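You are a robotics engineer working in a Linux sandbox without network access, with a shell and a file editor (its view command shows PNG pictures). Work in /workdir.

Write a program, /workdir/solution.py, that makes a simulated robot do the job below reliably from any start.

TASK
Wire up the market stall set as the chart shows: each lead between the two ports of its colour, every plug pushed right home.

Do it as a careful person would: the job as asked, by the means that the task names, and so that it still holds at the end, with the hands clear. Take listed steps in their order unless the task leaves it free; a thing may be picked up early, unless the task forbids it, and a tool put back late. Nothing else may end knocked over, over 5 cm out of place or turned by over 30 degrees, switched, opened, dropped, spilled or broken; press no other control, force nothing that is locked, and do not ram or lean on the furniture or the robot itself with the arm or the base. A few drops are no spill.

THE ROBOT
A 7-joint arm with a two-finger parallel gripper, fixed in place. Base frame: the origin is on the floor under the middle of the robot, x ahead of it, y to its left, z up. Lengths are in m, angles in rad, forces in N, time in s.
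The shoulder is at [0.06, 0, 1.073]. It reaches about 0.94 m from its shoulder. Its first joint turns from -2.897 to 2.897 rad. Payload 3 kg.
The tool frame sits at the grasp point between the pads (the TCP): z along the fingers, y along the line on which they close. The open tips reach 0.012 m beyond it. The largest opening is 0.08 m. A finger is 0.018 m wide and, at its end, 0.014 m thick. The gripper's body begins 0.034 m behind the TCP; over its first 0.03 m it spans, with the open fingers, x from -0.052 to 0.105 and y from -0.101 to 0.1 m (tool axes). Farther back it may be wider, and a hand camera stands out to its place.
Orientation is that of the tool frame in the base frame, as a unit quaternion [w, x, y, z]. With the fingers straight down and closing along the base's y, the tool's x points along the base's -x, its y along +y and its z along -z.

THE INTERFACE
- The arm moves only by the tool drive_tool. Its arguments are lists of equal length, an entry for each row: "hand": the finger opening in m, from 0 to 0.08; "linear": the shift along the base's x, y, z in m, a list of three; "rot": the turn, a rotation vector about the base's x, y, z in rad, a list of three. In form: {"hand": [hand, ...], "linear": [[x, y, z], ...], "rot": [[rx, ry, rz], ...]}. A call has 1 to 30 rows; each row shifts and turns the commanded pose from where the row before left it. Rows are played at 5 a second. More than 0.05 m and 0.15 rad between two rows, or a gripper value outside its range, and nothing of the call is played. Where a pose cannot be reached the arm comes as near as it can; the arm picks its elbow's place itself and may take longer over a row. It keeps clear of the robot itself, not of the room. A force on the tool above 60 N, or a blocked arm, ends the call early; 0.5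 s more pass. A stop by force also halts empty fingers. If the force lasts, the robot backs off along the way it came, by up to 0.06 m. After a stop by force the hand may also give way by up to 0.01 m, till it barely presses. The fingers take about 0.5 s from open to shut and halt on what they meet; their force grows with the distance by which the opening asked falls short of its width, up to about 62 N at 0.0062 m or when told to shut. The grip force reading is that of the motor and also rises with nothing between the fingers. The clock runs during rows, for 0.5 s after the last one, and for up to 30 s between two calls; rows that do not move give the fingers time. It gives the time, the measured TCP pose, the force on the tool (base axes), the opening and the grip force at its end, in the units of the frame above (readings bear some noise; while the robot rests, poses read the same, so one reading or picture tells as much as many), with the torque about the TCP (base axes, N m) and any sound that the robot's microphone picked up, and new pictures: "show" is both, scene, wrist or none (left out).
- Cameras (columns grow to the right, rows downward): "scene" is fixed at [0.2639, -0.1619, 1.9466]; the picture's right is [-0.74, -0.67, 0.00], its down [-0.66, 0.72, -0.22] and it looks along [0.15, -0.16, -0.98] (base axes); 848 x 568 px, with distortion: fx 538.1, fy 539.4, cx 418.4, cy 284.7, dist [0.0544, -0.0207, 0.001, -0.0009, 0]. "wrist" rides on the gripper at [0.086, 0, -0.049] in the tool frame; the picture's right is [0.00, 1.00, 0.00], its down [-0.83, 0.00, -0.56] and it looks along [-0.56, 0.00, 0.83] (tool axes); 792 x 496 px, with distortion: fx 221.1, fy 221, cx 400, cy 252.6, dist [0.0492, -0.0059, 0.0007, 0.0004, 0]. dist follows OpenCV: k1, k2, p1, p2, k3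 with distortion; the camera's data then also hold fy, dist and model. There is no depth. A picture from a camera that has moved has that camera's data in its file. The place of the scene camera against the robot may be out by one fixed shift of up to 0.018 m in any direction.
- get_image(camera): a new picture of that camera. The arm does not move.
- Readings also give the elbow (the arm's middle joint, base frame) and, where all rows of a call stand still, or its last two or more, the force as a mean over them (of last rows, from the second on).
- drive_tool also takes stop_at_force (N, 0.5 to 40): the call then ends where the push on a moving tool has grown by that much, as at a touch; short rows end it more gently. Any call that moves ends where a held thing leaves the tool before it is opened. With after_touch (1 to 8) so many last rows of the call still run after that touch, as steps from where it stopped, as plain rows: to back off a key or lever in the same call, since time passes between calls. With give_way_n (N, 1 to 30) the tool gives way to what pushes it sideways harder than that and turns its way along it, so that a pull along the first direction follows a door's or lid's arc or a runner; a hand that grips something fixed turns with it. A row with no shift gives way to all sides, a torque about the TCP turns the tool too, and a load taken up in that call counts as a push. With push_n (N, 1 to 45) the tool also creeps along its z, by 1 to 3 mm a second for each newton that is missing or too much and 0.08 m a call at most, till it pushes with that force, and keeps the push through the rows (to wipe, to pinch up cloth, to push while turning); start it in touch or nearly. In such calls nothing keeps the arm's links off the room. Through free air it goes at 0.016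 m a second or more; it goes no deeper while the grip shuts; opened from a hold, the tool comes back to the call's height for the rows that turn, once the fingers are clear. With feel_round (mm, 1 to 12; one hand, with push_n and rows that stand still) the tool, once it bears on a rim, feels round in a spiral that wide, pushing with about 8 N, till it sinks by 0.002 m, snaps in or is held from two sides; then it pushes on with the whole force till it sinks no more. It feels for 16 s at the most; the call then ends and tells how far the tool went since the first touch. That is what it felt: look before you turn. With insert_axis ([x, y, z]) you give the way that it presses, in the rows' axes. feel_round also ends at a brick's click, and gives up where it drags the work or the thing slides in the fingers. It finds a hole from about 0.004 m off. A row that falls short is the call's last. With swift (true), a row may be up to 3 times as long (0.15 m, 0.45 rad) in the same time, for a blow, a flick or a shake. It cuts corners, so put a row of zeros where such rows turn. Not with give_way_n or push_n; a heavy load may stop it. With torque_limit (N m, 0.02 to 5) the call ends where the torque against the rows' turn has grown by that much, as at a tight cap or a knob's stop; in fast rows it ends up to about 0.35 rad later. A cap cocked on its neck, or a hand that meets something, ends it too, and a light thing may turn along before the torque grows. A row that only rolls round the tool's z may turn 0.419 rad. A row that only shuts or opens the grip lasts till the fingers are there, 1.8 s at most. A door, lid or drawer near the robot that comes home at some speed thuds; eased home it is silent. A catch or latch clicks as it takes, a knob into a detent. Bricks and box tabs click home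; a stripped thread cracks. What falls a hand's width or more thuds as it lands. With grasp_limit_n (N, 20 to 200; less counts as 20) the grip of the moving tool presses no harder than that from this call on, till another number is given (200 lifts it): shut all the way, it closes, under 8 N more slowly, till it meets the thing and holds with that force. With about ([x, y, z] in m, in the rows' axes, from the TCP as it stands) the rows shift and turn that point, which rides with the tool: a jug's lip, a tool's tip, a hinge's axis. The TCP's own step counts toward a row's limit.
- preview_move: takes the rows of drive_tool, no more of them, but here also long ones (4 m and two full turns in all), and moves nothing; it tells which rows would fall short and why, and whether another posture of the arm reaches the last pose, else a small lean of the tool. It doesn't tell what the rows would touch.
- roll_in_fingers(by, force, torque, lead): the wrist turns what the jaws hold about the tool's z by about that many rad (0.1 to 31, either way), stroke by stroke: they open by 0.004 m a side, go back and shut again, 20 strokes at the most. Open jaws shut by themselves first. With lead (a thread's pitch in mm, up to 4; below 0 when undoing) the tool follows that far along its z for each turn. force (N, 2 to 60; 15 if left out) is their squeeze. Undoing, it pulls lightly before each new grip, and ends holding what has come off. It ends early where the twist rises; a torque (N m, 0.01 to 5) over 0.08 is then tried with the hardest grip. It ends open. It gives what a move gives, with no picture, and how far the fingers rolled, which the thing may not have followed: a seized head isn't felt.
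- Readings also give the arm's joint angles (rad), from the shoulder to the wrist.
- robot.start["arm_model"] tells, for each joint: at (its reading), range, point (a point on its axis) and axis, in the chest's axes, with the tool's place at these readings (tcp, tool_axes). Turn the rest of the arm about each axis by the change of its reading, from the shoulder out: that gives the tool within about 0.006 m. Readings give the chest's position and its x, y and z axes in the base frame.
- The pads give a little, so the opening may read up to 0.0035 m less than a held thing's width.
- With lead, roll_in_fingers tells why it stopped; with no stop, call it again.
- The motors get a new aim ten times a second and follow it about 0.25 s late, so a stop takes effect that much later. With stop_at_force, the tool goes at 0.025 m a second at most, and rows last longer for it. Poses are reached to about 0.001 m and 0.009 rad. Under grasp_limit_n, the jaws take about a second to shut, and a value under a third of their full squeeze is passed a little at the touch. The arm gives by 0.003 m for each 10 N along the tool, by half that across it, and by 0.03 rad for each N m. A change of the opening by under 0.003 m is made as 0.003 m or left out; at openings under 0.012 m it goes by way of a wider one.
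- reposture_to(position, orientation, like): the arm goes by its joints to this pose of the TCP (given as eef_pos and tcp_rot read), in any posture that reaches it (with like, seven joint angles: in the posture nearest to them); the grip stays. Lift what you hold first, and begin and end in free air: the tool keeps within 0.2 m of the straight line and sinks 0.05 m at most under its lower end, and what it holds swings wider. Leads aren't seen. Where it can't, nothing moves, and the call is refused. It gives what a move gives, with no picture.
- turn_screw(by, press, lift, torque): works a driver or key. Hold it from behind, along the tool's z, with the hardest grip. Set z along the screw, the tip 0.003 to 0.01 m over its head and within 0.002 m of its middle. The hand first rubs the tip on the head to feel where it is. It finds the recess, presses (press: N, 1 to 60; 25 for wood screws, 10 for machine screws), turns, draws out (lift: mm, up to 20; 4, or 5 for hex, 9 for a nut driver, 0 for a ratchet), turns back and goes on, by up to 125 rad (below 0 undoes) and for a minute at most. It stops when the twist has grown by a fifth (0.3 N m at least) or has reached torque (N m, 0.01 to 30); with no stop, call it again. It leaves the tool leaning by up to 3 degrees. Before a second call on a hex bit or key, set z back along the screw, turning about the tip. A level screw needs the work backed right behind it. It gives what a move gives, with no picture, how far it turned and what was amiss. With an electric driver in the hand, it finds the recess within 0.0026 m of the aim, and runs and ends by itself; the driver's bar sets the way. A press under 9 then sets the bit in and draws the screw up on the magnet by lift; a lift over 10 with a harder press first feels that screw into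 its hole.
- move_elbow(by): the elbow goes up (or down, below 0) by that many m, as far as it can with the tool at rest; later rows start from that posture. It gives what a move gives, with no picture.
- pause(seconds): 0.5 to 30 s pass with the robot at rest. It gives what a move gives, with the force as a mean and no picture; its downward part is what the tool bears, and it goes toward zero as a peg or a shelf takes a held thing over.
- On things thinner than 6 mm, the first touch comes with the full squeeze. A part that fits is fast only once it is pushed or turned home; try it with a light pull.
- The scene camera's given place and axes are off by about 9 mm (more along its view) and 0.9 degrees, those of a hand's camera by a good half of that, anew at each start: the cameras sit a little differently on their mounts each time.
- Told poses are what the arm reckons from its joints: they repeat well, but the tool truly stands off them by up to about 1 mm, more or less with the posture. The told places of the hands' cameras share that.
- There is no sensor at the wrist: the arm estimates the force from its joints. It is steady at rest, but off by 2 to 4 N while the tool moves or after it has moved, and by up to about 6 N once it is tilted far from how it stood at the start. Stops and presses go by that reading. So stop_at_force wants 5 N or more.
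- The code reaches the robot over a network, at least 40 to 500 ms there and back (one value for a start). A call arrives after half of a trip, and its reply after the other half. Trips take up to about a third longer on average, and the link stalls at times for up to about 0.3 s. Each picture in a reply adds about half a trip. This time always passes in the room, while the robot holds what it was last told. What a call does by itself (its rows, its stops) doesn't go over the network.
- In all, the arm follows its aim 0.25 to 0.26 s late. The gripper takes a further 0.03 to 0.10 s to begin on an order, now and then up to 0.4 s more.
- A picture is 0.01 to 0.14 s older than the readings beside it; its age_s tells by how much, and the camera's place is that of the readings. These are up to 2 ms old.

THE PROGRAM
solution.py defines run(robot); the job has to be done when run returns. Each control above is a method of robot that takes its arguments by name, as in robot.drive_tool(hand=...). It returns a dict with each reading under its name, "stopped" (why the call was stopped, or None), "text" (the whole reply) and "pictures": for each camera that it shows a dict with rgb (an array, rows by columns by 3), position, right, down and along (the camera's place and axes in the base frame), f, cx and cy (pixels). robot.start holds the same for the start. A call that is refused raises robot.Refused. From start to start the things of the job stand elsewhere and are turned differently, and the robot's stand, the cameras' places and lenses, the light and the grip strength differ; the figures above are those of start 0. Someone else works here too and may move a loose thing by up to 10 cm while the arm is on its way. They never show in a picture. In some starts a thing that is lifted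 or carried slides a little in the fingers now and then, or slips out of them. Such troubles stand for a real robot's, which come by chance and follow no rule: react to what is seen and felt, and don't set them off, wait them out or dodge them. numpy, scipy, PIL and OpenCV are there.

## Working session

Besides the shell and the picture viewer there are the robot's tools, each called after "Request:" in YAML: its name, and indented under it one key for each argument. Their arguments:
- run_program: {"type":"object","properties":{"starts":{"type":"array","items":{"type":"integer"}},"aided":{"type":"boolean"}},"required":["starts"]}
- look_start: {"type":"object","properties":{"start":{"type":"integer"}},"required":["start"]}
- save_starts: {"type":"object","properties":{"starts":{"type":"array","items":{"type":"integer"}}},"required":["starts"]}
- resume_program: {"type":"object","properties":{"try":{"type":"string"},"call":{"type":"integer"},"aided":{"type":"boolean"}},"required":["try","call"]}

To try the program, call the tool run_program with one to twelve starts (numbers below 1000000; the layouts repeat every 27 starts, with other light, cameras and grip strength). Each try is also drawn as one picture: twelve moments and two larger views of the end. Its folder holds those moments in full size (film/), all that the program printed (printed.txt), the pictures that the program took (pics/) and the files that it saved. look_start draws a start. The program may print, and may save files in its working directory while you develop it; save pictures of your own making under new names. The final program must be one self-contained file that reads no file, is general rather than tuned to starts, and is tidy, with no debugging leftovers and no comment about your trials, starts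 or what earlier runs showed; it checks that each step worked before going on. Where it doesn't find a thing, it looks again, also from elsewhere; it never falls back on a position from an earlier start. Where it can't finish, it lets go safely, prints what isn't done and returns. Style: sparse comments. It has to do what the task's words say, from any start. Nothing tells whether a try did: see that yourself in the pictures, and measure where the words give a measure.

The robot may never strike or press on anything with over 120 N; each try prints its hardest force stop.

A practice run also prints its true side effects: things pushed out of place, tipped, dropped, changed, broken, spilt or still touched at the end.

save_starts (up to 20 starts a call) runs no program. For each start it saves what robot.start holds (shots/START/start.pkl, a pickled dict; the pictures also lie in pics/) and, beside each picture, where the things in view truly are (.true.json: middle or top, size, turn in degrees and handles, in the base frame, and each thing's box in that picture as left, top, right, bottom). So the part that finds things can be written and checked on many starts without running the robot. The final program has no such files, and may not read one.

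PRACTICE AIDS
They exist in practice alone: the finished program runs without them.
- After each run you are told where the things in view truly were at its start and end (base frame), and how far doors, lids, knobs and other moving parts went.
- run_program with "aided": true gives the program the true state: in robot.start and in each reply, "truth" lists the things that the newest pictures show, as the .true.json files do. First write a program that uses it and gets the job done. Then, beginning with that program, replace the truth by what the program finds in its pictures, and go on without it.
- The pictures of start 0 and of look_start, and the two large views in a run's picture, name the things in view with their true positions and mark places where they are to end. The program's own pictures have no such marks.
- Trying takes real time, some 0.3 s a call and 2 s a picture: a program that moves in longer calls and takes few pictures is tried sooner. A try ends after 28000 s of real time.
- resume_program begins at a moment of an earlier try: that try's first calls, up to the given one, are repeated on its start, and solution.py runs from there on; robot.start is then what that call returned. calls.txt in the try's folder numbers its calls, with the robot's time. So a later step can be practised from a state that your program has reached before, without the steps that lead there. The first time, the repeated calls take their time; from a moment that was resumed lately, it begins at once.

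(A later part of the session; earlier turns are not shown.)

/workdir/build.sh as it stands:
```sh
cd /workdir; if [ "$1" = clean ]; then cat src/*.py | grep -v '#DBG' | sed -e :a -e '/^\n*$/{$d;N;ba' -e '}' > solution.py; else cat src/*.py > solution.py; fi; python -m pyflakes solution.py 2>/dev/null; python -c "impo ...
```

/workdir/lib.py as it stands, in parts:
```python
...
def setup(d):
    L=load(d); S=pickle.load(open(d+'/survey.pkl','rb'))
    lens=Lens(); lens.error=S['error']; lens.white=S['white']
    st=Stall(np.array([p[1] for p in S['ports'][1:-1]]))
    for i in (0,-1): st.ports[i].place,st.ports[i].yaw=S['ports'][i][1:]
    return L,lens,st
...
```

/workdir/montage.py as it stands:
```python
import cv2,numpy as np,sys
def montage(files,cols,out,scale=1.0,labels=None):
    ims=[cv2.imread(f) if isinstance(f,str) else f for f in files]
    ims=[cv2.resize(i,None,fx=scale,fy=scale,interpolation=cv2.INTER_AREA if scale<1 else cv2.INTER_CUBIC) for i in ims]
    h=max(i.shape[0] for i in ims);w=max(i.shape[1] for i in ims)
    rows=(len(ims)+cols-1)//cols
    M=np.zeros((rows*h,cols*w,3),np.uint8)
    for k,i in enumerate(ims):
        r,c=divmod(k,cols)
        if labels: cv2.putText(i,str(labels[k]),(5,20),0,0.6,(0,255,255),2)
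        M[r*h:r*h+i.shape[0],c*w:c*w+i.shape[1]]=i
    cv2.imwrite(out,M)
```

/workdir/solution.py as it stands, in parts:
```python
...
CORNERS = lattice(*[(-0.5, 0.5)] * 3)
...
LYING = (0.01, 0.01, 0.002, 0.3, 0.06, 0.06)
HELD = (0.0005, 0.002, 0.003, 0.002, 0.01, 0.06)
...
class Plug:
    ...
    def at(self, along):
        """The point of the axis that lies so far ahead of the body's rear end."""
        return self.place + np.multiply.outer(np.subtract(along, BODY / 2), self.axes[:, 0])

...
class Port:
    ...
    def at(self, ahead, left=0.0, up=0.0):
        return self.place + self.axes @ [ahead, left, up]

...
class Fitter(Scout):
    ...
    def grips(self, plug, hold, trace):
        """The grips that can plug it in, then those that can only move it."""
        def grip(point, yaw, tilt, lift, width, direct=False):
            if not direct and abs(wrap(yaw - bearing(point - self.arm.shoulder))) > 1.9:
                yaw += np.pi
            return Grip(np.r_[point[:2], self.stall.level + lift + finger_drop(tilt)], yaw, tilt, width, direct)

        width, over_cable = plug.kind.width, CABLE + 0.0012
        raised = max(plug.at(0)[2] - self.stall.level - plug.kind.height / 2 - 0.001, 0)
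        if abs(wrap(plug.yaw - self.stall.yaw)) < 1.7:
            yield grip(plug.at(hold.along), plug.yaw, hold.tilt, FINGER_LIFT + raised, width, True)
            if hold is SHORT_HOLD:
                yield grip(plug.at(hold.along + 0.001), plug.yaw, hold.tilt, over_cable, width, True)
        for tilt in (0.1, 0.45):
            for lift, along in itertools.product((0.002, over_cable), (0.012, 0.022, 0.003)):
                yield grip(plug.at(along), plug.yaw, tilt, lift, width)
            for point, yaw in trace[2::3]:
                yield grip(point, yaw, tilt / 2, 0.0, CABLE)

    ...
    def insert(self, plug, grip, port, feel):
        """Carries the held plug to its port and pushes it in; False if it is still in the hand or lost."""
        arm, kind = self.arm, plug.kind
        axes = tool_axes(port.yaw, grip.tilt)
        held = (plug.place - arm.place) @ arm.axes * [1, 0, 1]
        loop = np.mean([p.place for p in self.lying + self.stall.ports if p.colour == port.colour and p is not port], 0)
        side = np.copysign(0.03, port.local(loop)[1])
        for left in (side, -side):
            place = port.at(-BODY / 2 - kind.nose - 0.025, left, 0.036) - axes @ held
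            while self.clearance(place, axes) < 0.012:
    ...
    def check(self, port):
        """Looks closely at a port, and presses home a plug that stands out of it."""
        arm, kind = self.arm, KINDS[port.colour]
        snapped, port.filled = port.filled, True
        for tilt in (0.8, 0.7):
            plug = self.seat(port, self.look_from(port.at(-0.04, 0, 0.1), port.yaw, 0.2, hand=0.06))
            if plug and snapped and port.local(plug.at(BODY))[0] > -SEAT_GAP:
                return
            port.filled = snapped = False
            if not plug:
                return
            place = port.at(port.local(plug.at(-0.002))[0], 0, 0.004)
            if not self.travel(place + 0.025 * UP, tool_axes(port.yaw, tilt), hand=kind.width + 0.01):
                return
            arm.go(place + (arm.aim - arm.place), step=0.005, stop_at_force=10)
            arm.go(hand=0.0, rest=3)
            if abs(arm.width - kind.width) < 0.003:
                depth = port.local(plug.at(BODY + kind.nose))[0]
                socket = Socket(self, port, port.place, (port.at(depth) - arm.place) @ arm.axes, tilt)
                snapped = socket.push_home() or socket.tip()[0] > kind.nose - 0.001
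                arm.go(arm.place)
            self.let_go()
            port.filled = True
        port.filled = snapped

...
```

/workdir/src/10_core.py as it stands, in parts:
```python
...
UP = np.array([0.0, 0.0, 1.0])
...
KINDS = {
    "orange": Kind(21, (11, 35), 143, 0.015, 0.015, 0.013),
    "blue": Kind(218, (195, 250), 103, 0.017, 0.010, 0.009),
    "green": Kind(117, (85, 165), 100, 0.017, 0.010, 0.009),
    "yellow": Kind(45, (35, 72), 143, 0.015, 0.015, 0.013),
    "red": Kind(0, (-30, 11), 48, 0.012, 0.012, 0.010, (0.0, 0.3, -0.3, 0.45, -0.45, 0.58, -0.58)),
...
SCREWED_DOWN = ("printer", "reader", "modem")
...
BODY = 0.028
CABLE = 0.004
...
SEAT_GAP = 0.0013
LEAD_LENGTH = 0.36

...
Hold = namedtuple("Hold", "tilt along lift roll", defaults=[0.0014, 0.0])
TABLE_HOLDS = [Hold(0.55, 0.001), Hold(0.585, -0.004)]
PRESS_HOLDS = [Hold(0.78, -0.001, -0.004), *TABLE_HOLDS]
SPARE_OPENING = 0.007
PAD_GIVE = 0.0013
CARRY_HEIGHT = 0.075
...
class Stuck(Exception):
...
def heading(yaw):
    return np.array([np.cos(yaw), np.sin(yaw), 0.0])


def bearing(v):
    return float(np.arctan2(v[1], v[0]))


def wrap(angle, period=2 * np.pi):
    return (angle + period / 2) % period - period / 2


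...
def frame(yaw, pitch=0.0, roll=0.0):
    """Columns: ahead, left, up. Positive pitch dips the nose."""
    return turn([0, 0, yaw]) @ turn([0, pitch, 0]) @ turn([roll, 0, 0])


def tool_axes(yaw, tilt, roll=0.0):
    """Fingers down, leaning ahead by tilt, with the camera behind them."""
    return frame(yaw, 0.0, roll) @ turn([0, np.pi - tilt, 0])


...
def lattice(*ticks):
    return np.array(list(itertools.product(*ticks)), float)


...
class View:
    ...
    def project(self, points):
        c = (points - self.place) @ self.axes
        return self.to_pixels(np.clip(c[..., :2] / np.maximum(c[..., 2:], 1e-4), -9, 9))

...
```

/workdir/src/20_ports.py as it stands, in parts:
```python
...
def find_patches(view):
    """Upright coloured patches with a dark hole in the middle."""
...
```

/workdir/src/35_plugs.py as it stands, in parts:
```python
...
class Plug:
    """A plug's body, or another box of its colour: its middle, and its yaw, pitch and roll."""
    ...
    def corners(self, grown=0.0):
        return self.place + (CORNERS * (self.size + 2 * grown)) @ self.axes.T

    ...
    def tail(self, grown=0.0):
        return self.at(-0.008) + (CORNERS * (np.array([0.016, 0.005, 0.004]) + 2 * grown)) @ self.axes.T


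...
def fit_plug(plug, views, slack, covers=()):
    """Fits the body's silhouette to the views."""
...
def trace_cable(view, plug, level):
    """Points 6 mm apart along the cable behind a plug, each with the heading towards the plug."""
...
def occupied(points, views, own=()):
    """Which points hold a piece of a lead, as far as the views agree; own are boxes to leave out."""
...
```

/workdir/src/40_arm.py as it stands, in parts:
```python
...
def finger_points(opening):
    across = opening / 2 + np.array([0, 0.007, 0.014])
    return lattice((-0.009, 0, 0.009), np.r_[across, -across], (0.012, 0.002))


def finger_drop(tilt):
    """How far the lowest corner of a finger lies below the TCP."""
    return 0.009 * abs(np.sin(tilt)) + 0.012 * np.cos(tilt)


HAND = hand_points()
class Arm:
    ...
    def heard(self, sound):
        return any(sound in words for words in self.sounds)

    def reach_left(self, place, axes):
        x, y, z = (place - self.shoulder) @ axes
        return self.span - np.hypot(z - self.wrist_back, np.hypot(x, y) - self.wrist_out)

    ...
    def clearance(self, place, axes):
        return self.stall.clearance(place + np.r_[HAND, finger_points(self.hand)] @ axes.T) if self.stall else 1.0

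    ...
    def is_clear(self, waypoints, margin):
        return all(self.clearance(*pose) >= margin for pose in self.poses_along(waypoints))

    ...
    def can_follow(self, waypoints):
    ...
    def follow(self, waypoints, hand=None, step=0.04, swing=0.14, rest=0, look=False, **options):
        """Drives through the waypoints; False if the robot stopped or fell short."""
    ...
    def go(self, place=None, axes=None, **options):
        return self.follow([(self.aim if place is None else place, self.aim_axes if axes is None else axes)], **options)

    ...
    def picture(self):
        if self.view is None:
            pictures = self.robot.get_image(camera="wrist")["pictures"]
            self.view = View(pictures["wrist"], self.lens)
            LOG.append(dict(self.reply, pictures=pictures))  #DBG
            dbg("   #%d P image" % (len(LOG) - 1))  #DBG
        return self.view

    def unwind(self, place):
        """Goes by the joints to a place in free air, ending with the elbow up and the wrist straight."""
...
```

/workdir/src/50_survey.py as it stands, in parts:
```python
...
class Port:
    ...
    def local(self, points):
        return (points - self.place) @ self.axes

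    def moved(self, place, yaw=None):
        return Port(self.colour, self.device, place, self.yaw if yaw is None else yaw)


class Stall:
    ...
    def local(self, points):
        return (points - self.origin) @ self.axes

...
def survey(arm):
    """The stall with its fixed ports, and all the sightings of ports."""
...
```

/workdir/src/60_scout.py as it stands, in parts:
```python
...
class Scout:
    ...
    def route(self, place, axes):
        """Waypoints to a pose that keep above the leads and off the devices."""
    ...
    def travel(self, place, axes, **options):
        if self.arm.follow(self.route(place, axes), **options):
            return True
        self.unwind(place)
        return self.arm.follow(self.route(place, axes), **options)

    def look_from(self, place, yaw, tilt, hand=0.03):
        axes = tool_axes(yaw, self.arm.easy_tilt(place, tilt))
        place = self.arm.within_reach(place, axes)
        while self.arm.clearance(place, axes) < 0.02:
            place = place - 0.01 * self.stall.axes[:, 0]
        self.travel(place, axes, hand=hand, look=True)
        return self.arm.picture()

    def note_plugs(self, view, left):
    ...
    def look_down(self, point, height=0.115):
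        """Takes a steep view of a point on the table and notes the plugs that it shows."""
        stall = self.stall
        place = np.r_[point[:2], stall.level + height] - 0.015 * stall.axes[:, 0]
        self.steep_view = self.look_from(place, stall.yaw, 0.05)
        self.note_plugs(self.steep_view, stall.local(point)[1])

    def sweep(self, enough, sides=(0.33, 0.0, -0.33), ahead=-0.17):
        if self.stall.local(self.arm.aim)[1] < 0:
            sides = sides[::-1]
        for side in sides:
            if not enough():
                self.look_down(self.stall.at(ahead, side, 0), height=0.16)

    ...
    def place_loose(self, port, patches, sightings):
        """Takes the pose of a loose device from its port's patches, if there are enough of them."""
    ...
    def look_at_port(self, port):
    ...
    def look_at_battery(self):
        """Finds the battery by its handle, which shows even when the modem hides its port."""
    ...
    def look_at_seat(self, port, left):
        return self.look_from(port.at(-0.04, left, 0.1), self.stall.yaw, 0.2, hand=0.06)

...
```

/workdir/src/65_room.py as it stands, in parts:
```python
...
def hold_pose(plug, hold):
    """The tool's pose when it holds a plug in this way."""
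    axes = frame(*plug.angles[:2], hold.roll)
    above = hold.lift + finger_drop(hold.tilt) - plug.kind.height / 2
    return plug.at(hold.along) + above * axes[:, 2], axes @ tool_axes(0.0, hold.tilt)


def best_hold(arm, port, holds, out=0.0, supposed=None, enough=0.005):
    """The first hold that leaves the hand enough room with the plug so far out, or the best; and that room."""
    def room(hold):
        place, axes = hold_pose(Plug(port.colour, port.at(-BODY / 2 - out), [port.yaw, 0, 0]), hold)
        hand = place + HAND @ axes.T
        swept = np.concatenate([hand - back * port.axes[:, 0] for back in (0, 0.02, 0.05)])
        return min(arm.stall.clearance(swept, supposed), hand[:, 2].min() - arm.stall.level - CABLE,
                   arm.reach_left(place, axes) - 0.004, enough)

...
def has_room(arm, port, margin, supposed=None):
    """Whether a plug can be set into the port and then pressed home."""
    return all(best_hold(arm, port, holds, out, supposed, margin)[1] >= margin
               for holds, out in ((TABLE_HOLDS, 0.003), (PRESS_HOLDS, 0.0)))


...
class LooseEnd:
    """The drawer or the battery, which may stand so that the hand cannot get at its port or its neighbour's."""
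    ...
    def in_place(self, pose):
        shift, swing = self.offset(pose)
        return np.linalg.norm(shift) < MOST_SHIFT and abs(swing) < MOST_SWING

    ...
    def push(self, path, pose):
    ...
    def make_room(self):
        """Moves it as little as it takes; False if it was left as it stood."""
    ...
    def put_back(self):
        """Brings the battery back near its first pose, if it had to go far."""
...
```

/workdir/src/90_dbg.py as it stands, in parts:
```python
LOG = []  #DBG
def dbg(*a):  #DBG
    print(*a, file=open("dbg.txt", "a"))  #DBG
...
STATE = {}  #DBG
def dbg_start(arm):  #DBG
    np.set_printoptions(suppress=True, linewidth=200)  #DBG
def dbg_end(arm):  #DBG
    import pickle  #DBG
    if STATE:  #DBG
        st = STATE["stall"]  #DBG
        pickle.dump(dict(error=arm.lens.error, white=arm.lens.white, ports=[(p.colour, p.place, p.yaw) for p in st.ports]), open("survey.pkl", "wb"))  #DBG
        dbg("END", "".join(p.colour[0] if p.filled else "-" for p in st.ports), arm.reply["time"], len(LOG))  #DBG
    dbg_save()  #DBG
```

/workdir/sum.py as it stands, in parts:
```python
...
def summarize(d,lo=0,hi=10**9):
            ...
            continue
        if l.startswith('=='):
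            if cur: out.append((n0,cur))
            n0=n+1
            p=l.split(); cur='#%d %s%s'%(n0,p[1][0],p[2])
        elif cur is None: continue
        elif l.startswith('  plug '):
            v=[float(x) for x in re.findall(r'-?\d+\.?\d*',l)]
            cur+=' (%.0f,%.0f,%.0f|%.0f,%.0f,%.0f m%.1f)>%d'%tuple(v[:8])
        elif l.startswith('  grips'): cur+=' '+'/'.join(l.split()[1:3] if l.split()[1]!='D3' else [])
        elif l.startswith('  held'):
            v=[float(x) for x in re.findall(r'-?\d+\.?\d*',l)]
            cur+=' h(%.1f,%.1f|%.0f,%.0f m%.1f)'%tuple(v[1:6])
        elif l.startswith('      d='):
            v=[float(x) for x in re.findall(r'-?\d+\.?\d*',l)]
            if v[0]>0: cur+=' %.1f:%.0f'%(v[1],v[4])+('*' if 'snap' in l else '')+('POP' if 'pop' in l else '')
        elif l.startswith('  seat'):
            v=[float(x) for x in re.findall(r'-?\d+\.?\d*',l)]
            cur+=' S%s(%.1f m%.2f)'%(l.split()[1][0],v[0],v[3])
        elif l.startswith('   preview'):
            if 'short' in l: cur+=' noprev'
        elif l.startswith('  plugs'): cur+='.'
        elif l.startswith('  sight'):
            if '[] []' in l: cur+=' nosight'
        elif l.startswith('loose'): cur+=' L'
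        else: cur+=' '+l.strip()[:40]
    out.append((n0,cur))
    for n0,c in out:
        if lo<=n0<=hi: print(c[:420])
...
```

```bash
cd /workdir && cat > src/70_socket.py <<'E'
# ---------------------------------------------------------------- pushing in

class Socket:
    """Works a held plug into a port. Depths are those of the plug's tip behind the port's face."""

    def __init__(self, arm, mouth, held_tip, hold):
        self.arm, self.mouth, self.held_tip, self.hold = arm, mouth, held_tip, hold
        self.nose, self.width = KINDS[mouth.colour].nose, arm.width
        self.trim, self.rest_force = np.zeros(3), np.clip(arm.force, -3, 3)
        arm.sounds.clear()
        self.deepest = 0.003
        for depth in np.arange(0.003, self.nose + 0.012, 0.0005):
            place, axes = self.pose(min(depth, self.nose))
            if arm.stall.clearance(place + HAND @ axes.T) < 0.0005 or arm.reach_left(*self.pose(depth)) < 0.0005:
                break
            self.deepest = depth

    def pose(self, depth, yaw=0.0, pitch=0.0):
        axes = tool_axes(self.mouth.yaw + yaw, self.hold.tilt - pitch, self.hold.roll)
        return self.mouth.at(*(self.trim + [depth, 0, 0])) - axes @ self.held_tip, axes

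    @property
    def tip(self):
        return self.mouth.local(self.arm.place + self.arm.axes @ self.held_tip)

    @property
    def load(self):
        """The hand's force on the port: inward, left and up."""
        return (self.rest_force - self.arm.force) @ self.mouth.axes

    @property
    def snapped(self):
        return self.arm.heard("snap")

    def move(self, depth, yaw=0.0, pitch=0.0, step=0.003):
        done = self.arm.go(*self.pose(depth, yaw, pitch), step=step, swing=0.025)
        dbg("      d=%.1f" % (depth * 1e3), np.round(self.tip * 1e3, 1), *np.round(self.load, 1), self.arm.reply.get("heard") or "")  #DBG
        return done and abs(self.arm.width - self.width) < 0.0015

    def line_up(self):
        for depth in np.arange(-0.016, -0.14, -0.015):
            way = [self.pose(depth), self.pose(-0.016), self.pose(-0.008)]
            if self.arm.is_clear(way, 0.001):
                return self.arm.follow(way, step=0.01, swing=0.1)
        return False

    def advance(self, most):
        """Pushes on in small steps; the farther in the tip is, the harder it may push."""
        depth = max(self.tip[0], 0.0)
        while not self.snapped and depth < self.deepest and self.load[0] < np.clip(8 + 5000 * self.tip[0], 8, most):
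            inside = self.tip[0] > 0.003
            if inside:
                self.trim[1:] -= 0.00012 * (self.load[1:] - np.clip(self.load[1:], -3.5, 3.5))
            depth = min(depth + (0.0026 if inside else 0.0017), self.deepest)
            if not self.move(depth):
                break
        return depth

    def enter(self):
        """Eases the tip past the rim and on; where it meets the rim, it tries a little to each side."""
        if not self.line_up():
            return False
        self.trim += 0.8 * np.clip([-0.008, 0, 0] - self.tip, -0.002, 0.002)
        for left, up in 0.002 * np.array([(0, 0), (0, 1), (0, -1), (1, 0), (-1, 0)]):
            centred = self.trim.copy()
            self.trim += [0, left, up]
            if not self.move(-0.003):
                break
            self.trim += 0.7 * np.clip([-0.003, left, up] - self.tip, -0.001, 0.001)
            self.rest_force = np.clip(self.arm.force, -6, 6)
            self.advance(FIRM_PUSH)
            if self.snapped or self.tip[0] > 0.003:
                return True
            self.move(-0.005)
            self.trim = centred
        self.leave()
        return False

    def leave(self):
        self.move(-0.025, step=0.005)

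    def push_home(self, most):
        """Pushes till the plug snaps in, rocking it a little if it binds."""
        depth = self.mouth.local(self.arm.aim + self.arm.aim_axes @ self.held_tip)[0] - self.trim[0]
        for yaw, pitch in ((0, 0.045), (0, -0.045), (0.035, 0), (-0.035, 0), (0, 0)):
            if self.snapped or self.load[0] < 8:
                break
            depth = min(depth + max(most - self.load[0], 0) * 0.0002, self.deepest)
            self.move(depth, yaw, pitch)
        if self.snapped and self.load[0] < 10:
            self.move(min(depth + 0.0013, self.deepest))
        return self.snapped

    def holds(self):
        """Whether the socket keeps the plug from following the hand to either side."""
        depth, places = self.tip[0] - 0.001, []
        for side in (0.0015, -0.003, 0.0015):
            self.trim[1] += side
            self.move(depth)
            places.append(self.tip[1])
        return places[0] - places[1] < 0.0018


E
cat > src/75_fitter.py <<'E'
# ---------------------------------------------------------------- plugging

# direct: the plug can go into its port from this grip
Grip = namedtuple("Grip", "place axes width direct")


def cable_between(first, second):
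    """Roughly how a lead lies between two plugs."""
    share = np.linspace(0, 1, 50)[:, None]
    weights = np.hstack([(1 - share) ** 3, 3 * share * (1 - share) ** 2, 3 * share ** 2 * (1 - share), share ** 3])
    for pull in np.arange(0.05, 0.3, 0.01):
        points = weights @ [first.at(0), first.at(-pull), second.at(-pull), second.at(0)]
        if np.linalg.norm(np.diff(points, axis=0), axis=1).sum() > LEAD_LENGTH:
            break
    return points


class Nook:
    """A lying plug and what is round it, as a steep and a close view show them."""

    def __init__(self, scout, plug, views):
        self.arm, self.stall, self.views = scout.arm, scout.stall, views
        self.others = [other for other in scout.lying if other is not plug]
        seen = fit_plug(plug, views, LYING)
        dbg("  plug", np.round(self.stall.local(seen.place) * 1e3 - [0, 0, plug.kind.height * 500], 1), np.round(np.degrees(wrap(seen.angles - [self.stall.yaw, 0, 0])), 1), round(seen.match, 2))  #DBG
        # Shade under a plug makes it seem to dip a little.
        pitch = 0.0 if -0.035 < seen.angles[1] < 0.1 else seen.angles[1]
        height = self.stall.level + (plug.kind.height + BODY * abs(pitch)) / 2
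        self.plug = Plug(plug.colour, np.r_[seen.place[:2], height], [seen.yaw, pitch, 0])
        self.trace = trace_cable(views[0], self.plug, self.stall.level)
        self.own = [seen.corners(0.0012), seen.tail(0.0025)]
        self.own += [point + CORNERS * [0.008, CABLE + 0.003, CABLE + 0.002] @ frame(yaw).T for point, yaw in self.trace]

    def clutter(self, points):
        return occupied(points, self.views, self.own)

    def grips(self, hold):
        """The grips that can plug it in, then those that can only move it."""
        def grip(point, yaw, tilt, lift, width):
            yaw += np.pi * (abs(wrap(yaw - bearing(point - self.arm.shoulder))) > 1.9)
            return Grip(np.r_[point[:2], self.stall.level + lift + finger_drop(tilt)], tool_axes(yaw, tilt), width, False)

        plug, width, over_cable = self.plug, self.plug.kind.width, CABLE + 0.001
        if abs(wrap(plug.yaw - self.stall.yaw)) < 1.7:
            yield Grip(*hold_pose(plug, hold._replace(roll=0.0)), width, True)
            if hold.along > 0 and plug.kind.height > 2.5 * CABLE:
                yield Grip(*hold_pose(plug, Hold(hold.tilt, hold.along + 0.001, over_cable)), width, True)
        for tilt in (0.1, 0.5):
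            for lift, along in itertools.product((0.002, over_cable), (0.012, 0.022, 0.003)):
                yield grip(plug.at(along), plug.yaw, tilt, lift, width)
            for point, yaw in self.trace[2::3]:
                yield grip(point, yaw, tilt - 0.05, 0.0, CABLE)

    def room_for(self, place, axes, width):
        hand = place + np.r_[HAND, finger_points(width + SPARE_OPENING)] @ axes.T
        return min(self.stall.clearance(np.concatenate([hand + rise * UP for rise in (0, 0.02, 0.04)])),
                   self.arm.reach_left(place, axes))

    def in_jaws(self, place, axes, width):
        """How much of the leads lies under or between the open fingers, or under the hand."""
        half = (width + SPARE_OPENING) / 2 + 0.013
        jaws = place + lattice(np.linspace(-0.009, 0.009, 7), np.arange(-half, half, 0.002),
                               np.linspace(-0.004, 0.012, 7)) @ axes.T
        clears_cable = jaws[:, 2].min() > self.stall.level + CABLE
        jaws = jaws[jaws[:, 2] > self.stall.level + 0.0015] + clears_cable * CABLE / 2 * UP
        hand = place + np.r_[HAND, finger_points(width + SPARE_OPENING)] @ axes.T
        return self.clutter(jaws).sum() + 100 * sum(other.gap(hand) < 0.002 for other in self.others)

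    def choose_grip(self, hold, skip):
        """The first grip with room for the hand and nothing else in the jaws, or the least hampered."""
        rated = [(max(self.in_jaws(*grip[:3]), 4), order, grip) for order, grip in enumerate(self.grips(hold))
                 if self.room_for(*grip[:3]) > 0.003]
        dbg("  grips", *["%s%d" % ("D" if g.direct else "c" if g.width == CABLE else "b", c) for c, _, g in rated[:1 if rated and rated[0][0] == 4 else 16]], "trace", len(self.trace))  #DBG
        return sorted(rated)[skip % len(rated)][2] if rated else None

    def way_out(self, grip):
        """How far to draw the plug back so that nothing lies over it ahead of the fingers."""
        plug = self.plug
        held = (grip.place - plug.place) @ plug.axes[:, 0]
        tip = BODY / 2 + plug.kind.nose
        above = lattice(np.arange(held, tip + 0.003, 0.002), np.arange(-0.014, 0.015, 0.004), np.arange(0.003, 0.04, 0.002))
        found = above[self.clutter(plug.place + above @ plug.axes.T)]
        return min(tip - np.percentile(found[:, 0], 10) + 0.012, 0.09) if len(found) > 3 else 0.0

    def laid_at(self, grip, spot):
        """The tool's pose with the plug laid down on a spot, turned to face the devices."""
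        azimuth = bearing(spot - self.arm.shoulder)
        twist = wrap(bearing(np.cross(grip.axes[:, 1], UP)) - azimuth)
        turned = frame(np.clip(twist + wrap(self.stall.yaw - self.plug.yaw), -1.9, 1.9) - twist)
        return np.r_[(spot + turned @ (grip.place - self.plug.place))[:2], grip.place[2] + 0.0005], turned @ grip.axes

    def free_spot(self, grip, port):
        """A bare place near by and near the port, where the plug can be taken up again."""
        stall, plug = self.stall, self.plug
        drawn = grip.place - self.way_out(grip) * heading(plug.yaw)
        round_it = lattice(np.arange(-0.04, 0.03, 0.003), np.arange(-0.033, 0.034, 0.003), (0.002, 0.008, 0.016, 0.024))
        fingers = lattice(*[np.arange(-0.015, 0.016, 0.003)] * 2, np.arange(-0.006, 0.025, 0.004))
        sprung = stall.yaw + np.clip(0.7 * wrap(plug.yaw - stall.yaw), -0.9, 0.9)
        spots = []
        for ahead, left in lattice(np.arange(-0.25, -0.06, 0.025), np.arange(-0.1, 0.101, 0.025)):
            spot = stall.at(ahead, stall.local(plug.place)[1] + left, plug.kind.height / 2)
            laid = self.laid_at(grip, spot)
            again = [hold_pose(Plug(plug.colour, spot, [yaw, 0, 0]), TABLE_HOLDS[0]) for yaw in (stall.yaw, sprung)]
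            way = np.linalg.norm(spot - plug.place)
            if way < 0.02 or self.room_for(*laid, grip.width) < 0.008:
                continue
            trouble = (sum(self.room_for(*pose, plug.kind.width) < 0.012 for pose in again)
                       + sum(other.gap(again[0][0] + HAND @ again[0][1].T) < 0.004 for other in self.others)
                       + self.clutter(np.r_[spot[:2], stall.level] + round_it @ stall.axes.T).sum() / 50
                       + self.clutter(drawn + 0.025 * heading(bearing(laid[0] - drawn)) + fingers).sum() / 80
                       + 10 * max(0.42 - np.linalg.norm((spot - self.arm.shoulder)[:2]), 0))
            spots.append((trouble + way + 1.5 * np.linalg.norm((spot - port.at(-0.12))[:2]), len(spots), laid))
        return min(spots)[2] if spots else (drawn + 0.0005 * UP, grip.axes)


class Fitter(Scout):
    def __init__(self, arm, stall):
        super().__init__(arm, stall)
        self.ends, self.misses = {}, 0

    def loose(self, colour):
        return sorted((plug for plug in self.lying if plug.colour == colour), key=lambda p: -self.stall.local(p.place)[1])

    def next_lead(self, colours):
        """The first lead of the order in which the fewest plugs have another lead across them."""
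        def harm(ends, plugs):
            if len(ends) < 2:
                return 0.0
            cable = cable_between(*ends)
            gaps = [np.linalg.norm((cable - plug.at(0.005))[:, :2], axis=1).min() for plug in plugs]
            return np.exp(-np.square(gaps) / 0.035 ** 2).sum()

        def seated(colour):
            return [Plug(colour, p.at(-BODY / 2), [p.yaw, 0, 0]) for p in self.stall.ports if p.colour == colour]

        cost = {(a, b): harm(seated(a), self.loose(b)) + 0.8 * harm(self.loose(b), self.loose(a))
                for a, b in itertools.permutations(colours, 2)}
        return min(itertools.permutations(colours), key=lambda order: sum(map(cost.get, itertools.combinations(order, 2))))[0]

    def find_plugs(self, colour):
        def all_found():
            return len(self.loose(colour)) >= len(self.stall.free(colour))

        self.sweep(lambda: self.loose(colour))
        if known := self.loose(colour):
            self.look_down(np.mean([plug.place for plug in known], 0) - 0.045 * self.stall.axes[:, 1] * (len(known) == 1))
        self.sweep(all_found)
        self.sweep(all_found, (0.45, 0.17, -0.17, -0.42), -0.1)
        return self.loose(colour)

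    def moves(self, plugs, ports):
        """Plugs with their ports, left to left. First comes the one that need not cross its mate and has room."""
        def left(thing):
            return self.stall.local(thing.place)[1]

        if len(plugs) < 2:
            return [(plugs[0], min(ports, key=lambda port: abs(left(port) - left(plugs[0]))))]
        inward = [left(plugs[0]) - left(ports[0]), left(ports[1]) - left(plugs[1])]
        cost = [abs(way) + 10 * max(way - 0.02, 0) - 0.3 * has_room(self.arm, port, 0.003) for way, port in zip(inward, ports)]
        return [(plugs[i], ports[i]) for i in np.argsort(cost)]

    def pick(self, grip, onward):
        """Takes hold, provided that the arm can go on from there to the onward pose."""
        arm = self.arm
        above = (grip.place + 0.02 * UP, grip.axes)
        rest = [grip[:2], (grip.place + 0.05 * UP, grip.axes), onward]
        if not arm.can_follow(self.route(*above) + rest):
            self.unwind(grip.place)
            if not arm.can_follow(self.route(*above) + rest):
                return False
        if arm.follow(self.route(*above), hand=grip.width + SPARE_OPENING + 0.002 * (grip.width == CABLE), step=0.025):
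            free = arm.force[2]
            arm.go(grip.place + (arm.aim - arm.place) * [1, 1, 0.5], step=0.005, stop_at_force=12)
            if arm.place[2] - grip.place[2] < 0.004:
                if arm.force[2] - free > 5:
                    arm.go(arm.place)
                arm.go(hand=0.0, rest=3)
                if -0.003 < arm.width - grip.width < 0.005:
                    return True
        self.let_go()
        return False

    def let_go(self):
        arm = self.arm
        across, along = arm.aim_axes.T[1:]
        arm.go(hand=min(max(arm.width, CABLE) + 0.009, 0.08), rest=2)
        arm.go(arm.aim + 0.03 * (UP - across * across[2]) - 0.02 * along, step=0.02)

    def lay_down(self, place, axes):
        if self.arm.width > 0.002 and self.arm.follow(self.route(place + 0.02 * UP, axes), step=0.02):
            self.arm.go(place, step=0.005, stop_at_force=8)
        self.let_go()

    def mouth_of(self, port, patches):
        """The port as one view shows it, which shares the errors of the arm's present posture."""
        shifts, weights = [], []
        mates = self.stall.on(*(SCREWED_DOWN if port.device in SCREWED_DOWN else [port.device]))
        for patch, mate in itertools.product(patches, mates):
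            eye, rays = mate.local(patch["view"].place), patch["view"].rays(patch["quad"]) @ mate.axes
            shift = (eye - rays * eye[0] / rays[:, :1]).mean(0)
            most = 0.003 if port.device in SCREWED_DOWN else 0.0015
            if np.linalg.norm(shift) < most and abs(mate.local(patch["pose"][:3])[0]) < 4 * most:
                shifts.append(shift)
                weights.append(1 / (0.04 ** 2 + eye[1] ** 2) ** 2)
        dbg("  sight", [np.round(s[1:] * 1e3, 2).tolist() for s in shifts], [np.round(port.local(p["pose"][:3]) * 1e3, 1).tolist() for p in patches if np.linalg.norm(p["pose"][:3] - port.place) < 0.04])  #DBG
        return port.moved(port.at(*np.average(shifts, 0, weights))) if shifts else None

    def carry_to(self, port, held, hold):
        """Brings the held plug in sight of its port, with its cable hanging off to one side, and finds the mouth."""
        arm, kind = self.arm, KINDS[port.colour]
        axes = tool_axes(port.yaw, hold.tilt)
        loop = np.mean([p.place for p in self.lying + self.stall.ports if p.colour == port.colour and p is not port], 0)
        patches = []
        for left in np.copysign(1, port.local(loop)[1]) * np.array([0.038, 0.085, -0.038, -0.085]):
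            place = port.at(-BODY / 2 - kind.nose - 0.025, left, 0.036) - axes @ held
            while arm.clearance(place, axes) < 0.012 or arm.reach_left(place, axes) < 0.008:
                place = place - 0.01 * port.axes[:, 0]
            if not arm.follow(self.route(place, axes), step=0.02, look=True) or arm.width < kind.width - 0.003:
                return None
            seen = find_patches(arm.view)
            patches += seen
            if mouth := self.mouth_of(port, seen):
                return mouth
            if port.device not in SCREWED_DOWN and self.place_loose(port, patches, 2):
                return port
        return port if port.device in SCREWED_DOWN else None

    def slip_of(self, colour, held, hold):
        """How far the held plug seems to have slid in the fingers, in tool axes; small amounts are not to be trusted."""
        arm = self.arm
        axes = arm.axes @ tool_axes(0.0, hold.tilt).T
        expected = arm.place + arm.axes @ held
        seen = max((fit_plug(Plug(colour, expected + rise * UP, [bearing(axes[:, 0]), 0, 0]), [arm.picture()], HELD)
                    for rise in (0, 0.004, -0.004)), key=lambda fit: fit.match)
        rise = seen.place[2] - expected[2]
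        dbg("  held", np.round((seen.place - expected) @ axes * 1e3, 2), np.round(np.degrees(seen.angles[1:]), 1), round(seen.match, 2))  #DBG
        return rise * UP @ arm.axes * (seen.match > 0.55 and abs(rise) > 0.0016)

    def insert(self, held, port, hold):
        """Carries the held plug to its port and pushes it in; False if it is still in the hand or lost."""
        arm = self.arm
        mouth = self.carry_to(port, held, hold)
        if not mouth:
            return False
        ahead = tool_axes(0.0, hold.tilt)[0]
        tip = held + self.slip_of(port.colour, held, hold) + (BODY / 2 + KINDS[port.colour].nose) * ahead
        socket = Socket(arm, mouth, tip, hold)
        if not socket.enter():
            return False
        port.home = socket.push_home(FIRM_PUSH)
        if not (port.home or socket.holds()):
            socket.leave()
            return False
        arm.go(arm.place)
        self.let_go()
        port.filled = True
        if not port.home:
            self.check(port)
        return True

    def press(self, port, plug, gap, most):
        """Takes a plug that stands out of its port and presses it in."""
        arm = self.arm
        port.filled = False
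        hold = best_hold(arm, port, PRESS_HOLDS)[0]
        place, axes = hold_pose(plug, hold)
        above = place + 0.025 * frame(port.yaw, 0, hold.roll)[:, 2] - 0.004 * port.axes[:, 0]
        if min(arm.clearance(place, axes), arm.clearance(above, axes)) > -0.001:
            if self.travel(above, axes, hand=plug.kind.width + 0.01, look=True):
                arm.go(place + (arm.aim - arm.place), axes, step=0.005, stop_at_force=10)
                arm.go(hand=0.0, rest=3)
            if abs(arm.width - plug.kind.width) < 0.003:
                socket = Socket(arm, port, (plug.at(BODY + plug.kind.nose) - arm.place) @ arm.axes, hold)
                socket.deepest = min(socket.deepest, plug.kind.nose + 0.0003 * most + gap)
                socket.advance(most)
                port.home |= socket.push_home(most)
                arm.go(arm.place)
            self.let_go()
        port.filled = True

    def check(self, port):
        """Looks closely at a port, and presses home a plug that stands out of it."""
        for most in (FIRM_PUSH * (0.6 if port.home else 1), 1.4 * FIRM_PUSH, None):
            plug, gap = self.seated(port, [self.look_at_seat(port, left) for left in (0.06, -0.06)])
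            port.filled = plug is not None
            port.home = gap < SEAT_GAP and (port.home or not most)
            if port.home or not port.filled or not most:
                return
            self.press(port, plug, gap, most)

    def fit_one(self, colour, failures):
        """One go at one plug of a lead: into its port, or else to where it can be taken better."""
        arm, stall = self.arm, self.stall
        plugs = self.find_plugs(colour)
        if not plugs:
            return
        moves = self.moves(plugs, stall.free(colour))
        plug, port = moves[failures // 3 % len(moves)]
        dbg("  port", stall.ports.index(port))  #DBG
        if colour in self.ends and failures < 2 and not has_room(arm, port, 0.003) and self.ends[colour].make_room():
            return
        if np.linalg.norm(plug.place - self.steep_view.place) > 0.24:
            self.steep_view = self.look_from(plug.place + stall.axes @ [-0.015, -0.045, 0.11], stall.yaw, 0.05)
        yaw = stall.yaw + np.clip(wrap(plug.yaw - stall.yaw), -1.4, 1.4)
        close_view = self.look_from(plug.at(0) + (CARRY_HEIGHT - 0.005) * UP, yaw, 0.5, hand=0.04)
        if fit_plug(plug, [close_view], LYING).match < 0.25 and failures % 2 == 0:
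            return
        nook, hold = Nook(self, plug, [self.steep_view, close_view]), best_hold(arm, port, TABLE_HOLDS)[0]
        grip = nook.choose_grip(hold, self.misses)
        if grip is None:
            return
        before_port = hold_pose(Plug(colour, port.at(-0.035), [port.yaw, 0, 0]), hold)
        onward = before_port if grip.direct else nook.free_spot(grip, port)
        if not self.pick(grip, onward):
            self.misses += 1
            return
        self.misses = 0
        held = (nook.plug.place - arm.place) @ arm.axes * [1, 0, 1]
        if back := nook.way_out(grip):
            dbg("  DRAW%.0f" % (back * 1e3))  #DBG
            arm.go(arm.aim + 0.002 * UP - back * heading(nook.plug.yaw), step=0.008, stop_at_force=12)
        if grip.direct and abs(arm.width + PAD_GIVE - grip.width) < 0.001:
            if self.insert(held, port, hold):
                self.lying.remove(plug)
                return
            dbg("  FAIL")  #DBG
        place, axes = nook.free_spot(grip, port) if grip.direct else onward
        dbg("  SHIFT" + ("c" if grip.width == CABLE else "b"), np.round(stall.local(place)[:2] * 1e3))  #DBG
        self.lay_down(place, axes)
        plug.place = place + axes @ grip.axes.T @ (plug.place - grip.place)
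        if grip.direct and port.device not in SCREWED_DOWN:
            self.look_at_port(port)

    def fit_lead(self, colour):
        failures = self.misses = 0
        while failures < 6 and (free := len(self.stall.free(colour))):
            dbg("==", colour, failures, "t=%.0f" % self.arm.reply["time"])  #DBG
            self.fit_one(colour, failures)
            failures = failures + 1 if len(self.stall.free(colour)) == free else 0

    def inspect(self, ports):
        stall = self.stall
        ports = sorted(ports, key=lambda port: -stall.local(port.place)[1] * stall.local(self.arm.aim)[1])
        views = [self.look_at_seat(port, 0.0) for port in ports[:-1:2] + ports[-1:]]
        for port in ports:
            nearest = sorted(views, key=lambda view: np.linalg.norm(view.place - port.place))[:2]
            if self.seated(port, nearest)[1] > SEAT_GAP or not port.home:
                self.check(port)


E
cat > src/80_job.py <<'E'
# ---------------------------------------------------------------- the job

def find_ends(fitter, patches):
    drawer, printer, *_, modem, battery = fitter.stall.ports
    for port, neighbour in ((drawer, printer), (battery, modem)):
        if not fitter.place_loose(port, patches, 3):
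            if not fitter.place_loose(port, patches, 1) and port is battery:
                fitter.look_at_battery()
            fitter.look_at_port(port)
        if port.place is None:
            raise Stuck(f"the {port.device}'s port was not found")
        fitter.ends[port.colour] = LooseEnd(fitter, port, neighbour)


def wire_up(fitter):
    stall, battery = fitter.stall, fitter.ends["red"]
    for _ in range(3):
        colours = [colour for colour in KINDS if stall.free(colour)]
        if colours:
            fitter.sweep(lambda: False)
        while colours:
            colour = fitter.next_lead(colours)
            colours.remove(colour)
            fitter.fit_lead(colour)
        dbg("== inspect 0")  #DBG
        fitter.inspect(stall.ports)
        if all(port.home for port in stall.ports):
            break
        if len(LOG) > 500: break  #DBG
    if not battery.in_place(battery.port):
        battery.put_back()
        fitter.inspect([battery.neighbour])
    for end in fitter.ends.values():
        if not end.in_place(end.port):
            print(f"Not done: the {end.port.device} is not back in its place.")
    for port in stall.ports:
        if not port.home:
            print(f"Not done: no plug is home in the {port.device}'s {port.colour} port.")


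def run(robot):
    arm = Arm(robot)
    dbg_start(arm)  #DBG
    try:
        stall, patches = survey(arm)
        arm.stall, fitter = stall, Fitter(arm, stall)
        STATE.update(stall=stall, arm=arm)  #DBG
        find_ends(fitter, patches)
        wire_up(fitter)
        fitter.travel(stall.at(-0.2, np.clip(stall.local(arm.aim)[1], -0.25, 0.25), 0.25), tool_axes(stall.yaw, 0.1))
    except (Stuck, robot.Refused) as reason:
        print(f"Not done: the stall is not wired up, as {reason}.")
        arm.go(hand=min(arm.width + 0.01, 0.08), rest=2)
        arm.go(arm.aim + 0.08 * UP - 0.04 * arm.aim_axes[:, 2])
    finally:  #DBG
        dbg_end(arm)  #DBG


E
sed -i 's/^PAD_GIVE = 0.0013/PAD_GIVE = 0.0013\nFIRM_PUSH = 25/' src/10_core.py
python - <<'E'
s=open('/workdir/src/90_dbg.py').read()
s=s.replace('p.colour[0] if p.filled else "-"','p.colour[0] if p.home else "?" if p.filled else "-"')
open('/workdir/src/90_dbg.py','w').write(s)
s=open('/workdir/sum.py').read()
s=s.replace("""cur+=' (%.0f,%.0f,%.0f|%.0f,%.0f,%.0f m%.1f)>%d'%tuple(v[:8])""","""cur+=' (%.0f,%.0f|%.0f,%.0f'%(v[0],v[1],v[3],v[4])+(' m%.1f)'%v[6] if v[6]<0.85 else ')')
        elif l.startswith('  port'): cur+='>'+l.split()[1]""")
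s=s.replace("l.split()[1]!='D3'","l.split()[1]!='D4'")
s=s.replace("""cur+=' h(%.1f,%.1f|%.0f,%.0f m%.1f)'%tuple(v[1:6])""","""cur+=' h(%.1f m%.1f)'%(v[2],v[5]) if abs(v[2])>1.2 else ''""")
s=s.replace("""cur+=' S%s(%.1f m%.2f)'%(l.split()[1][0],v[0],v[3])""","""cur+=' S%s%.1f'%(l.split()[1][0],v[0])+('(m%.2f %.2f)'%(v[1],v[2]) if min(v[1:3])<0.8 else '')""")
s=s.replace("if '[] []' in l","if 'sight []' in l")
open('/workdir/sum.py','w').write(s)
E
sh build.sh
cat > t26.py <<'E'
from lib import *
L,lens,st=setup('runs/018_start23')
ims=[]
idx=[i for i,r in enumerate(L) if 'wrist' in r['pictures']]
for i in (16,17,175,222):
    v=View(L[i]['pictures']['wrist'],lens); im=v.rgb[...,::-1].copy()
    sc=Fitter(None,st); sc.note_plugs(v,st.local(v.place)[1])
    for c in KINDS:
        e=sc.loose(c) if i<100 else [Plug(c,p.at(-BODY/2),[p.yaw,0,0]) for p in st.ports if p.colour==c]
        if len(e)==2:
            P=cable_between(*e)
            if i>100: P[:,2]=st.level+np.interp(st.local(P)[:,0],[-0.14,-0.04],[0.003,0.04])
            cv2.polylines(im,[np.int32(v.project(P))],False,(255,0,255),1,cv2.LINE_AA)
    ims.append(im[::-1,::-1].copy())
montage(ims,2,'viz/a.png',0.8)
E
python t26.py; rm -f dbg.txt
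```

```text
1781 solution.py
```

View /workdir/viz/a.png

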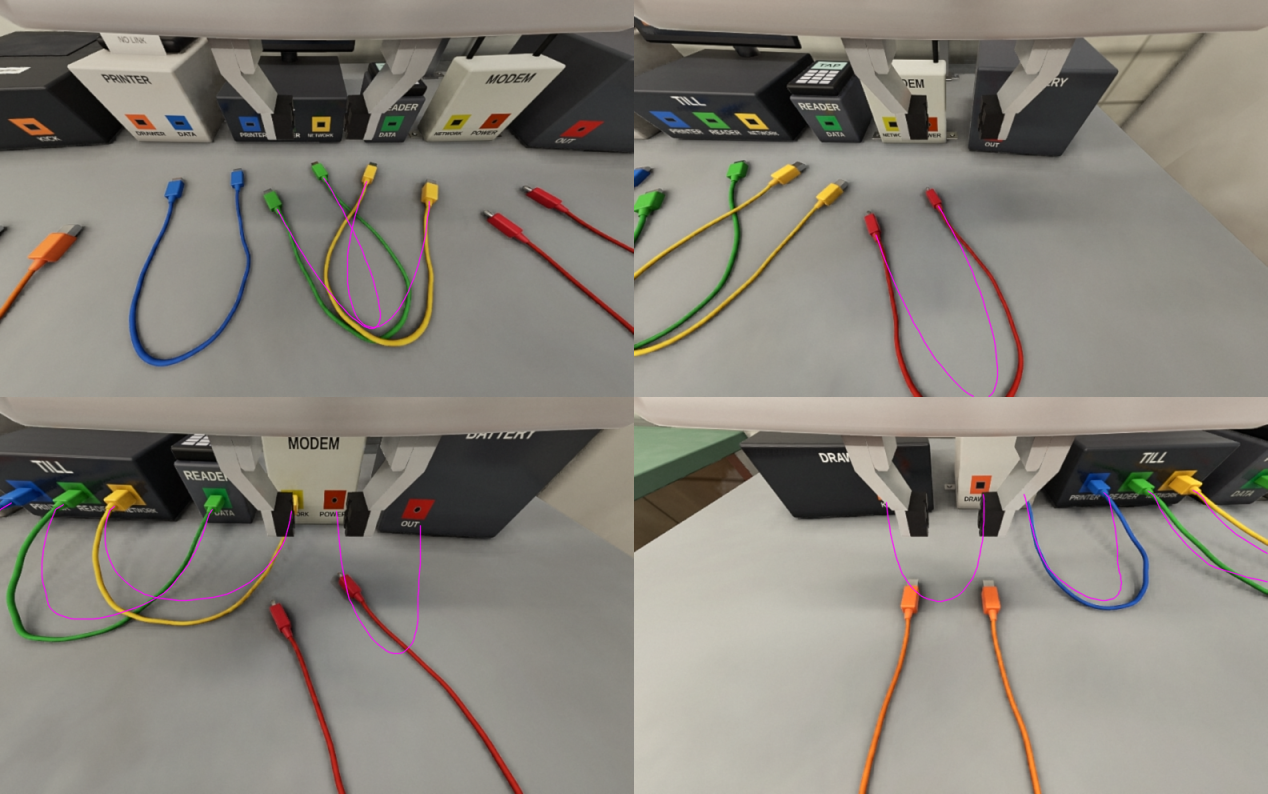

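```bash
cd /workdir && sed -i 's/^LEAD_LENGTH = 0.36/LEAD_LENGTH = 0.41/' src/10_core.py && python - <<'E'
s=open('src/75_fitter.py').read()
s=s.replace('''    """Roughly how a lead lies between two plugs."""''','''    """Roughly how a lead lies between its left and its right plug."""''')
s=s.replace("def cable_between(first, second)","def cable_between(left, right)")
s=s.replace("points = weights @ [first.at(0), first.at(-pull), second.at(-pull), second.at(0)]","points = weights @ [left.at(0), left.at(-pull) + 0.02 * left.axes[:, 1],\n                            right.at(-pull) - 0.02 * right.axes[:, 1], right.at(0)]")
open('src/75_fitter.py','w').write(s)
E
sh build.sh
```

```text
1782 solution.py
```

Request:
run_program:
  starts: [0,2]
  aided: true

```text
start 0: the program ran to its end; ended at 437 s after 250 calls; force stops 0; side effects: none; picture: runs/021_start0/film.png
truly, at the start (base frame, m): orange lead middle [0.667, 0.025, 0.748]; orange plug middle [0.783, -0.006, 0.751], turned -123.0 degrees; orange plug middle [0.746, -0.082, 0.752], turned -129.0 degrees; blue lead middle [0.637, -0.022, 0.746]; blue plug middle [0.708, -0.128, 0.749], turned -168.0 degrees; blue plug middle [0.623, -0.145, 0.749], turned -162.0 degrees; green lead middle [0.433, -0.211, 0.746]; green plug middle [0.559, -0.202, 0.749], turned -106.0 degrees; green plug middle [0.536, -0.285, 0.749], turned -106.0 degrees; yellow lead middle [0.277, -0.36, 0.746]; yellow plug middle [0.404, -0.348, 0.751], turned -104.0 degrees; yellow plug middle [0.382, -0.432, 0.751], turned -104.0 degrees; red lead middle [0.189, -0.217, 0.744]; red plug middle [0.307, -0.262, 0.75], turned -131.0 degrees; red plug middle [0.251, -0.327, 0.75], turned -130.0 degrees
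truly, at the end (base frame, m): orange lead middle [0.728, -0.013, 0.762]; orange plug middle [0.859, -0.04, 0.784], turned -127.0 degrees; orange plug middle [0.775, -0.139, 0.784], turned -139.0 degrees; blue lead middle [0.611, -0.126, 0.764]; blue plug middle [0.728, -0.177, 0.784], turned -139.0 degrees; blue plug middle [0.641, -0.253, 0.784], turned -139.0 degrees; green lead middle [0.454, -0.268, 0.763]; green plug middle [0.596, -0.292, 0.784], turned -139.0 degrees; green plug middle [0.46, -0.41, 0.784], turned -139.0 degrees; yellow lead middle [0.394, -0.327, 0.76]; yellow plug middle [0.551, -0.333, 0.783], turned -137.0 degrees; yellow plug middle [0.382, -0.481, 0.784], turned -139.0 degrees; red lead middle [0.236, -0.501, 0.777]; red plug middle [0.302, -0.633, 0.784], turned -144.0 degrees; red plug middle [0.336, -0.519, 0.784], turned 41.0 degrees; stall till middle [0.665, -0.372, 0.873], turned -139.0 degrees

start 2: the program ran to its end; ended at 470 s after 268 calls; force stops 3, the hardest at 128 N; side effects: none; picture: runs/021_start2/film.png
truly, at the start (base frame, m): orange lead middle [0.576, 0.464, 0.749]; orange plug middle [0.703, 0.462, 0.754], turned -111.0 degrees; orange plug middle [0.673, 0.381, 0.754], turned -111.0 degrees; blue lead middle [0.534, 0.227, 0.749]; blue plug middle [0.634, 0.304, 0.751], turned -72.0 degrees; blue plug middle [0.66, 0.222, 0.751], turned -72.0 degrees; green lead middle [0.557, 0.046, 0.749]; green plug middle [0.669, 0.105, 0.751], turned -82.0 degrees; green plug middle [0.68, 0.02, 0.751], turned -82.0 degrees; yellow lead middle [0.572, -0.078, 0.749]; yellow plug middle [0.695, -0.046, 0.754], turned -95.0 degrees; yellow plug middle [0.687, -0.132, 0.754], turned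 -95.0 degrees; red lead middle [0.507, -0.255, 0.749]; red plug middle [0.605, -0.175, 0.752], turned -71.0 degrees; red plug middle [0.633, -0.257, 0.752], turned -71.0 degrees
truly, at the end (base frame, m): orange lead middle [0.651, 0.4, 0.765]; orange plug middle [0.758, 0.466, 0.786], turned -90.0 degrees; orange plug middle [0.778, 0.332, 0.787], turned -96.0 degrees; blue lead middle [0.649, 0.229, 0.766]; blue plug middle [0.769, 0.272, 0.786], turned -96.0 degrees; blue plug middle [0.757, 0.158, 0.786], turned -96.0 degrees; green lead middle [0.63, 0.02, 0.765]; green plug middle [0.751, 0.098, 0.786], turned -96.0 degrees; green plug middle [0.732, -0.081, 0.786], turned -96.0 degrees; yellow lead middle [0.629, -0.055, 0.767]; yellow plug middle [0.747, 0.038, 0.786], turned -96.0 degrees; yellow plug middle [0.723, -0.186, 0.786], turned -96.0 degrees; red lead middle [0.625, -0.301, 0.765]; red plug middle [0.713, -0.245, 0.786], turned -96.0 degrees; red plug middle [0.765, -0.353, 0.787], turned -98.0 degrees; battery pack middle [0.873, -0.407, 0.83], turned -98.0 degrees
```

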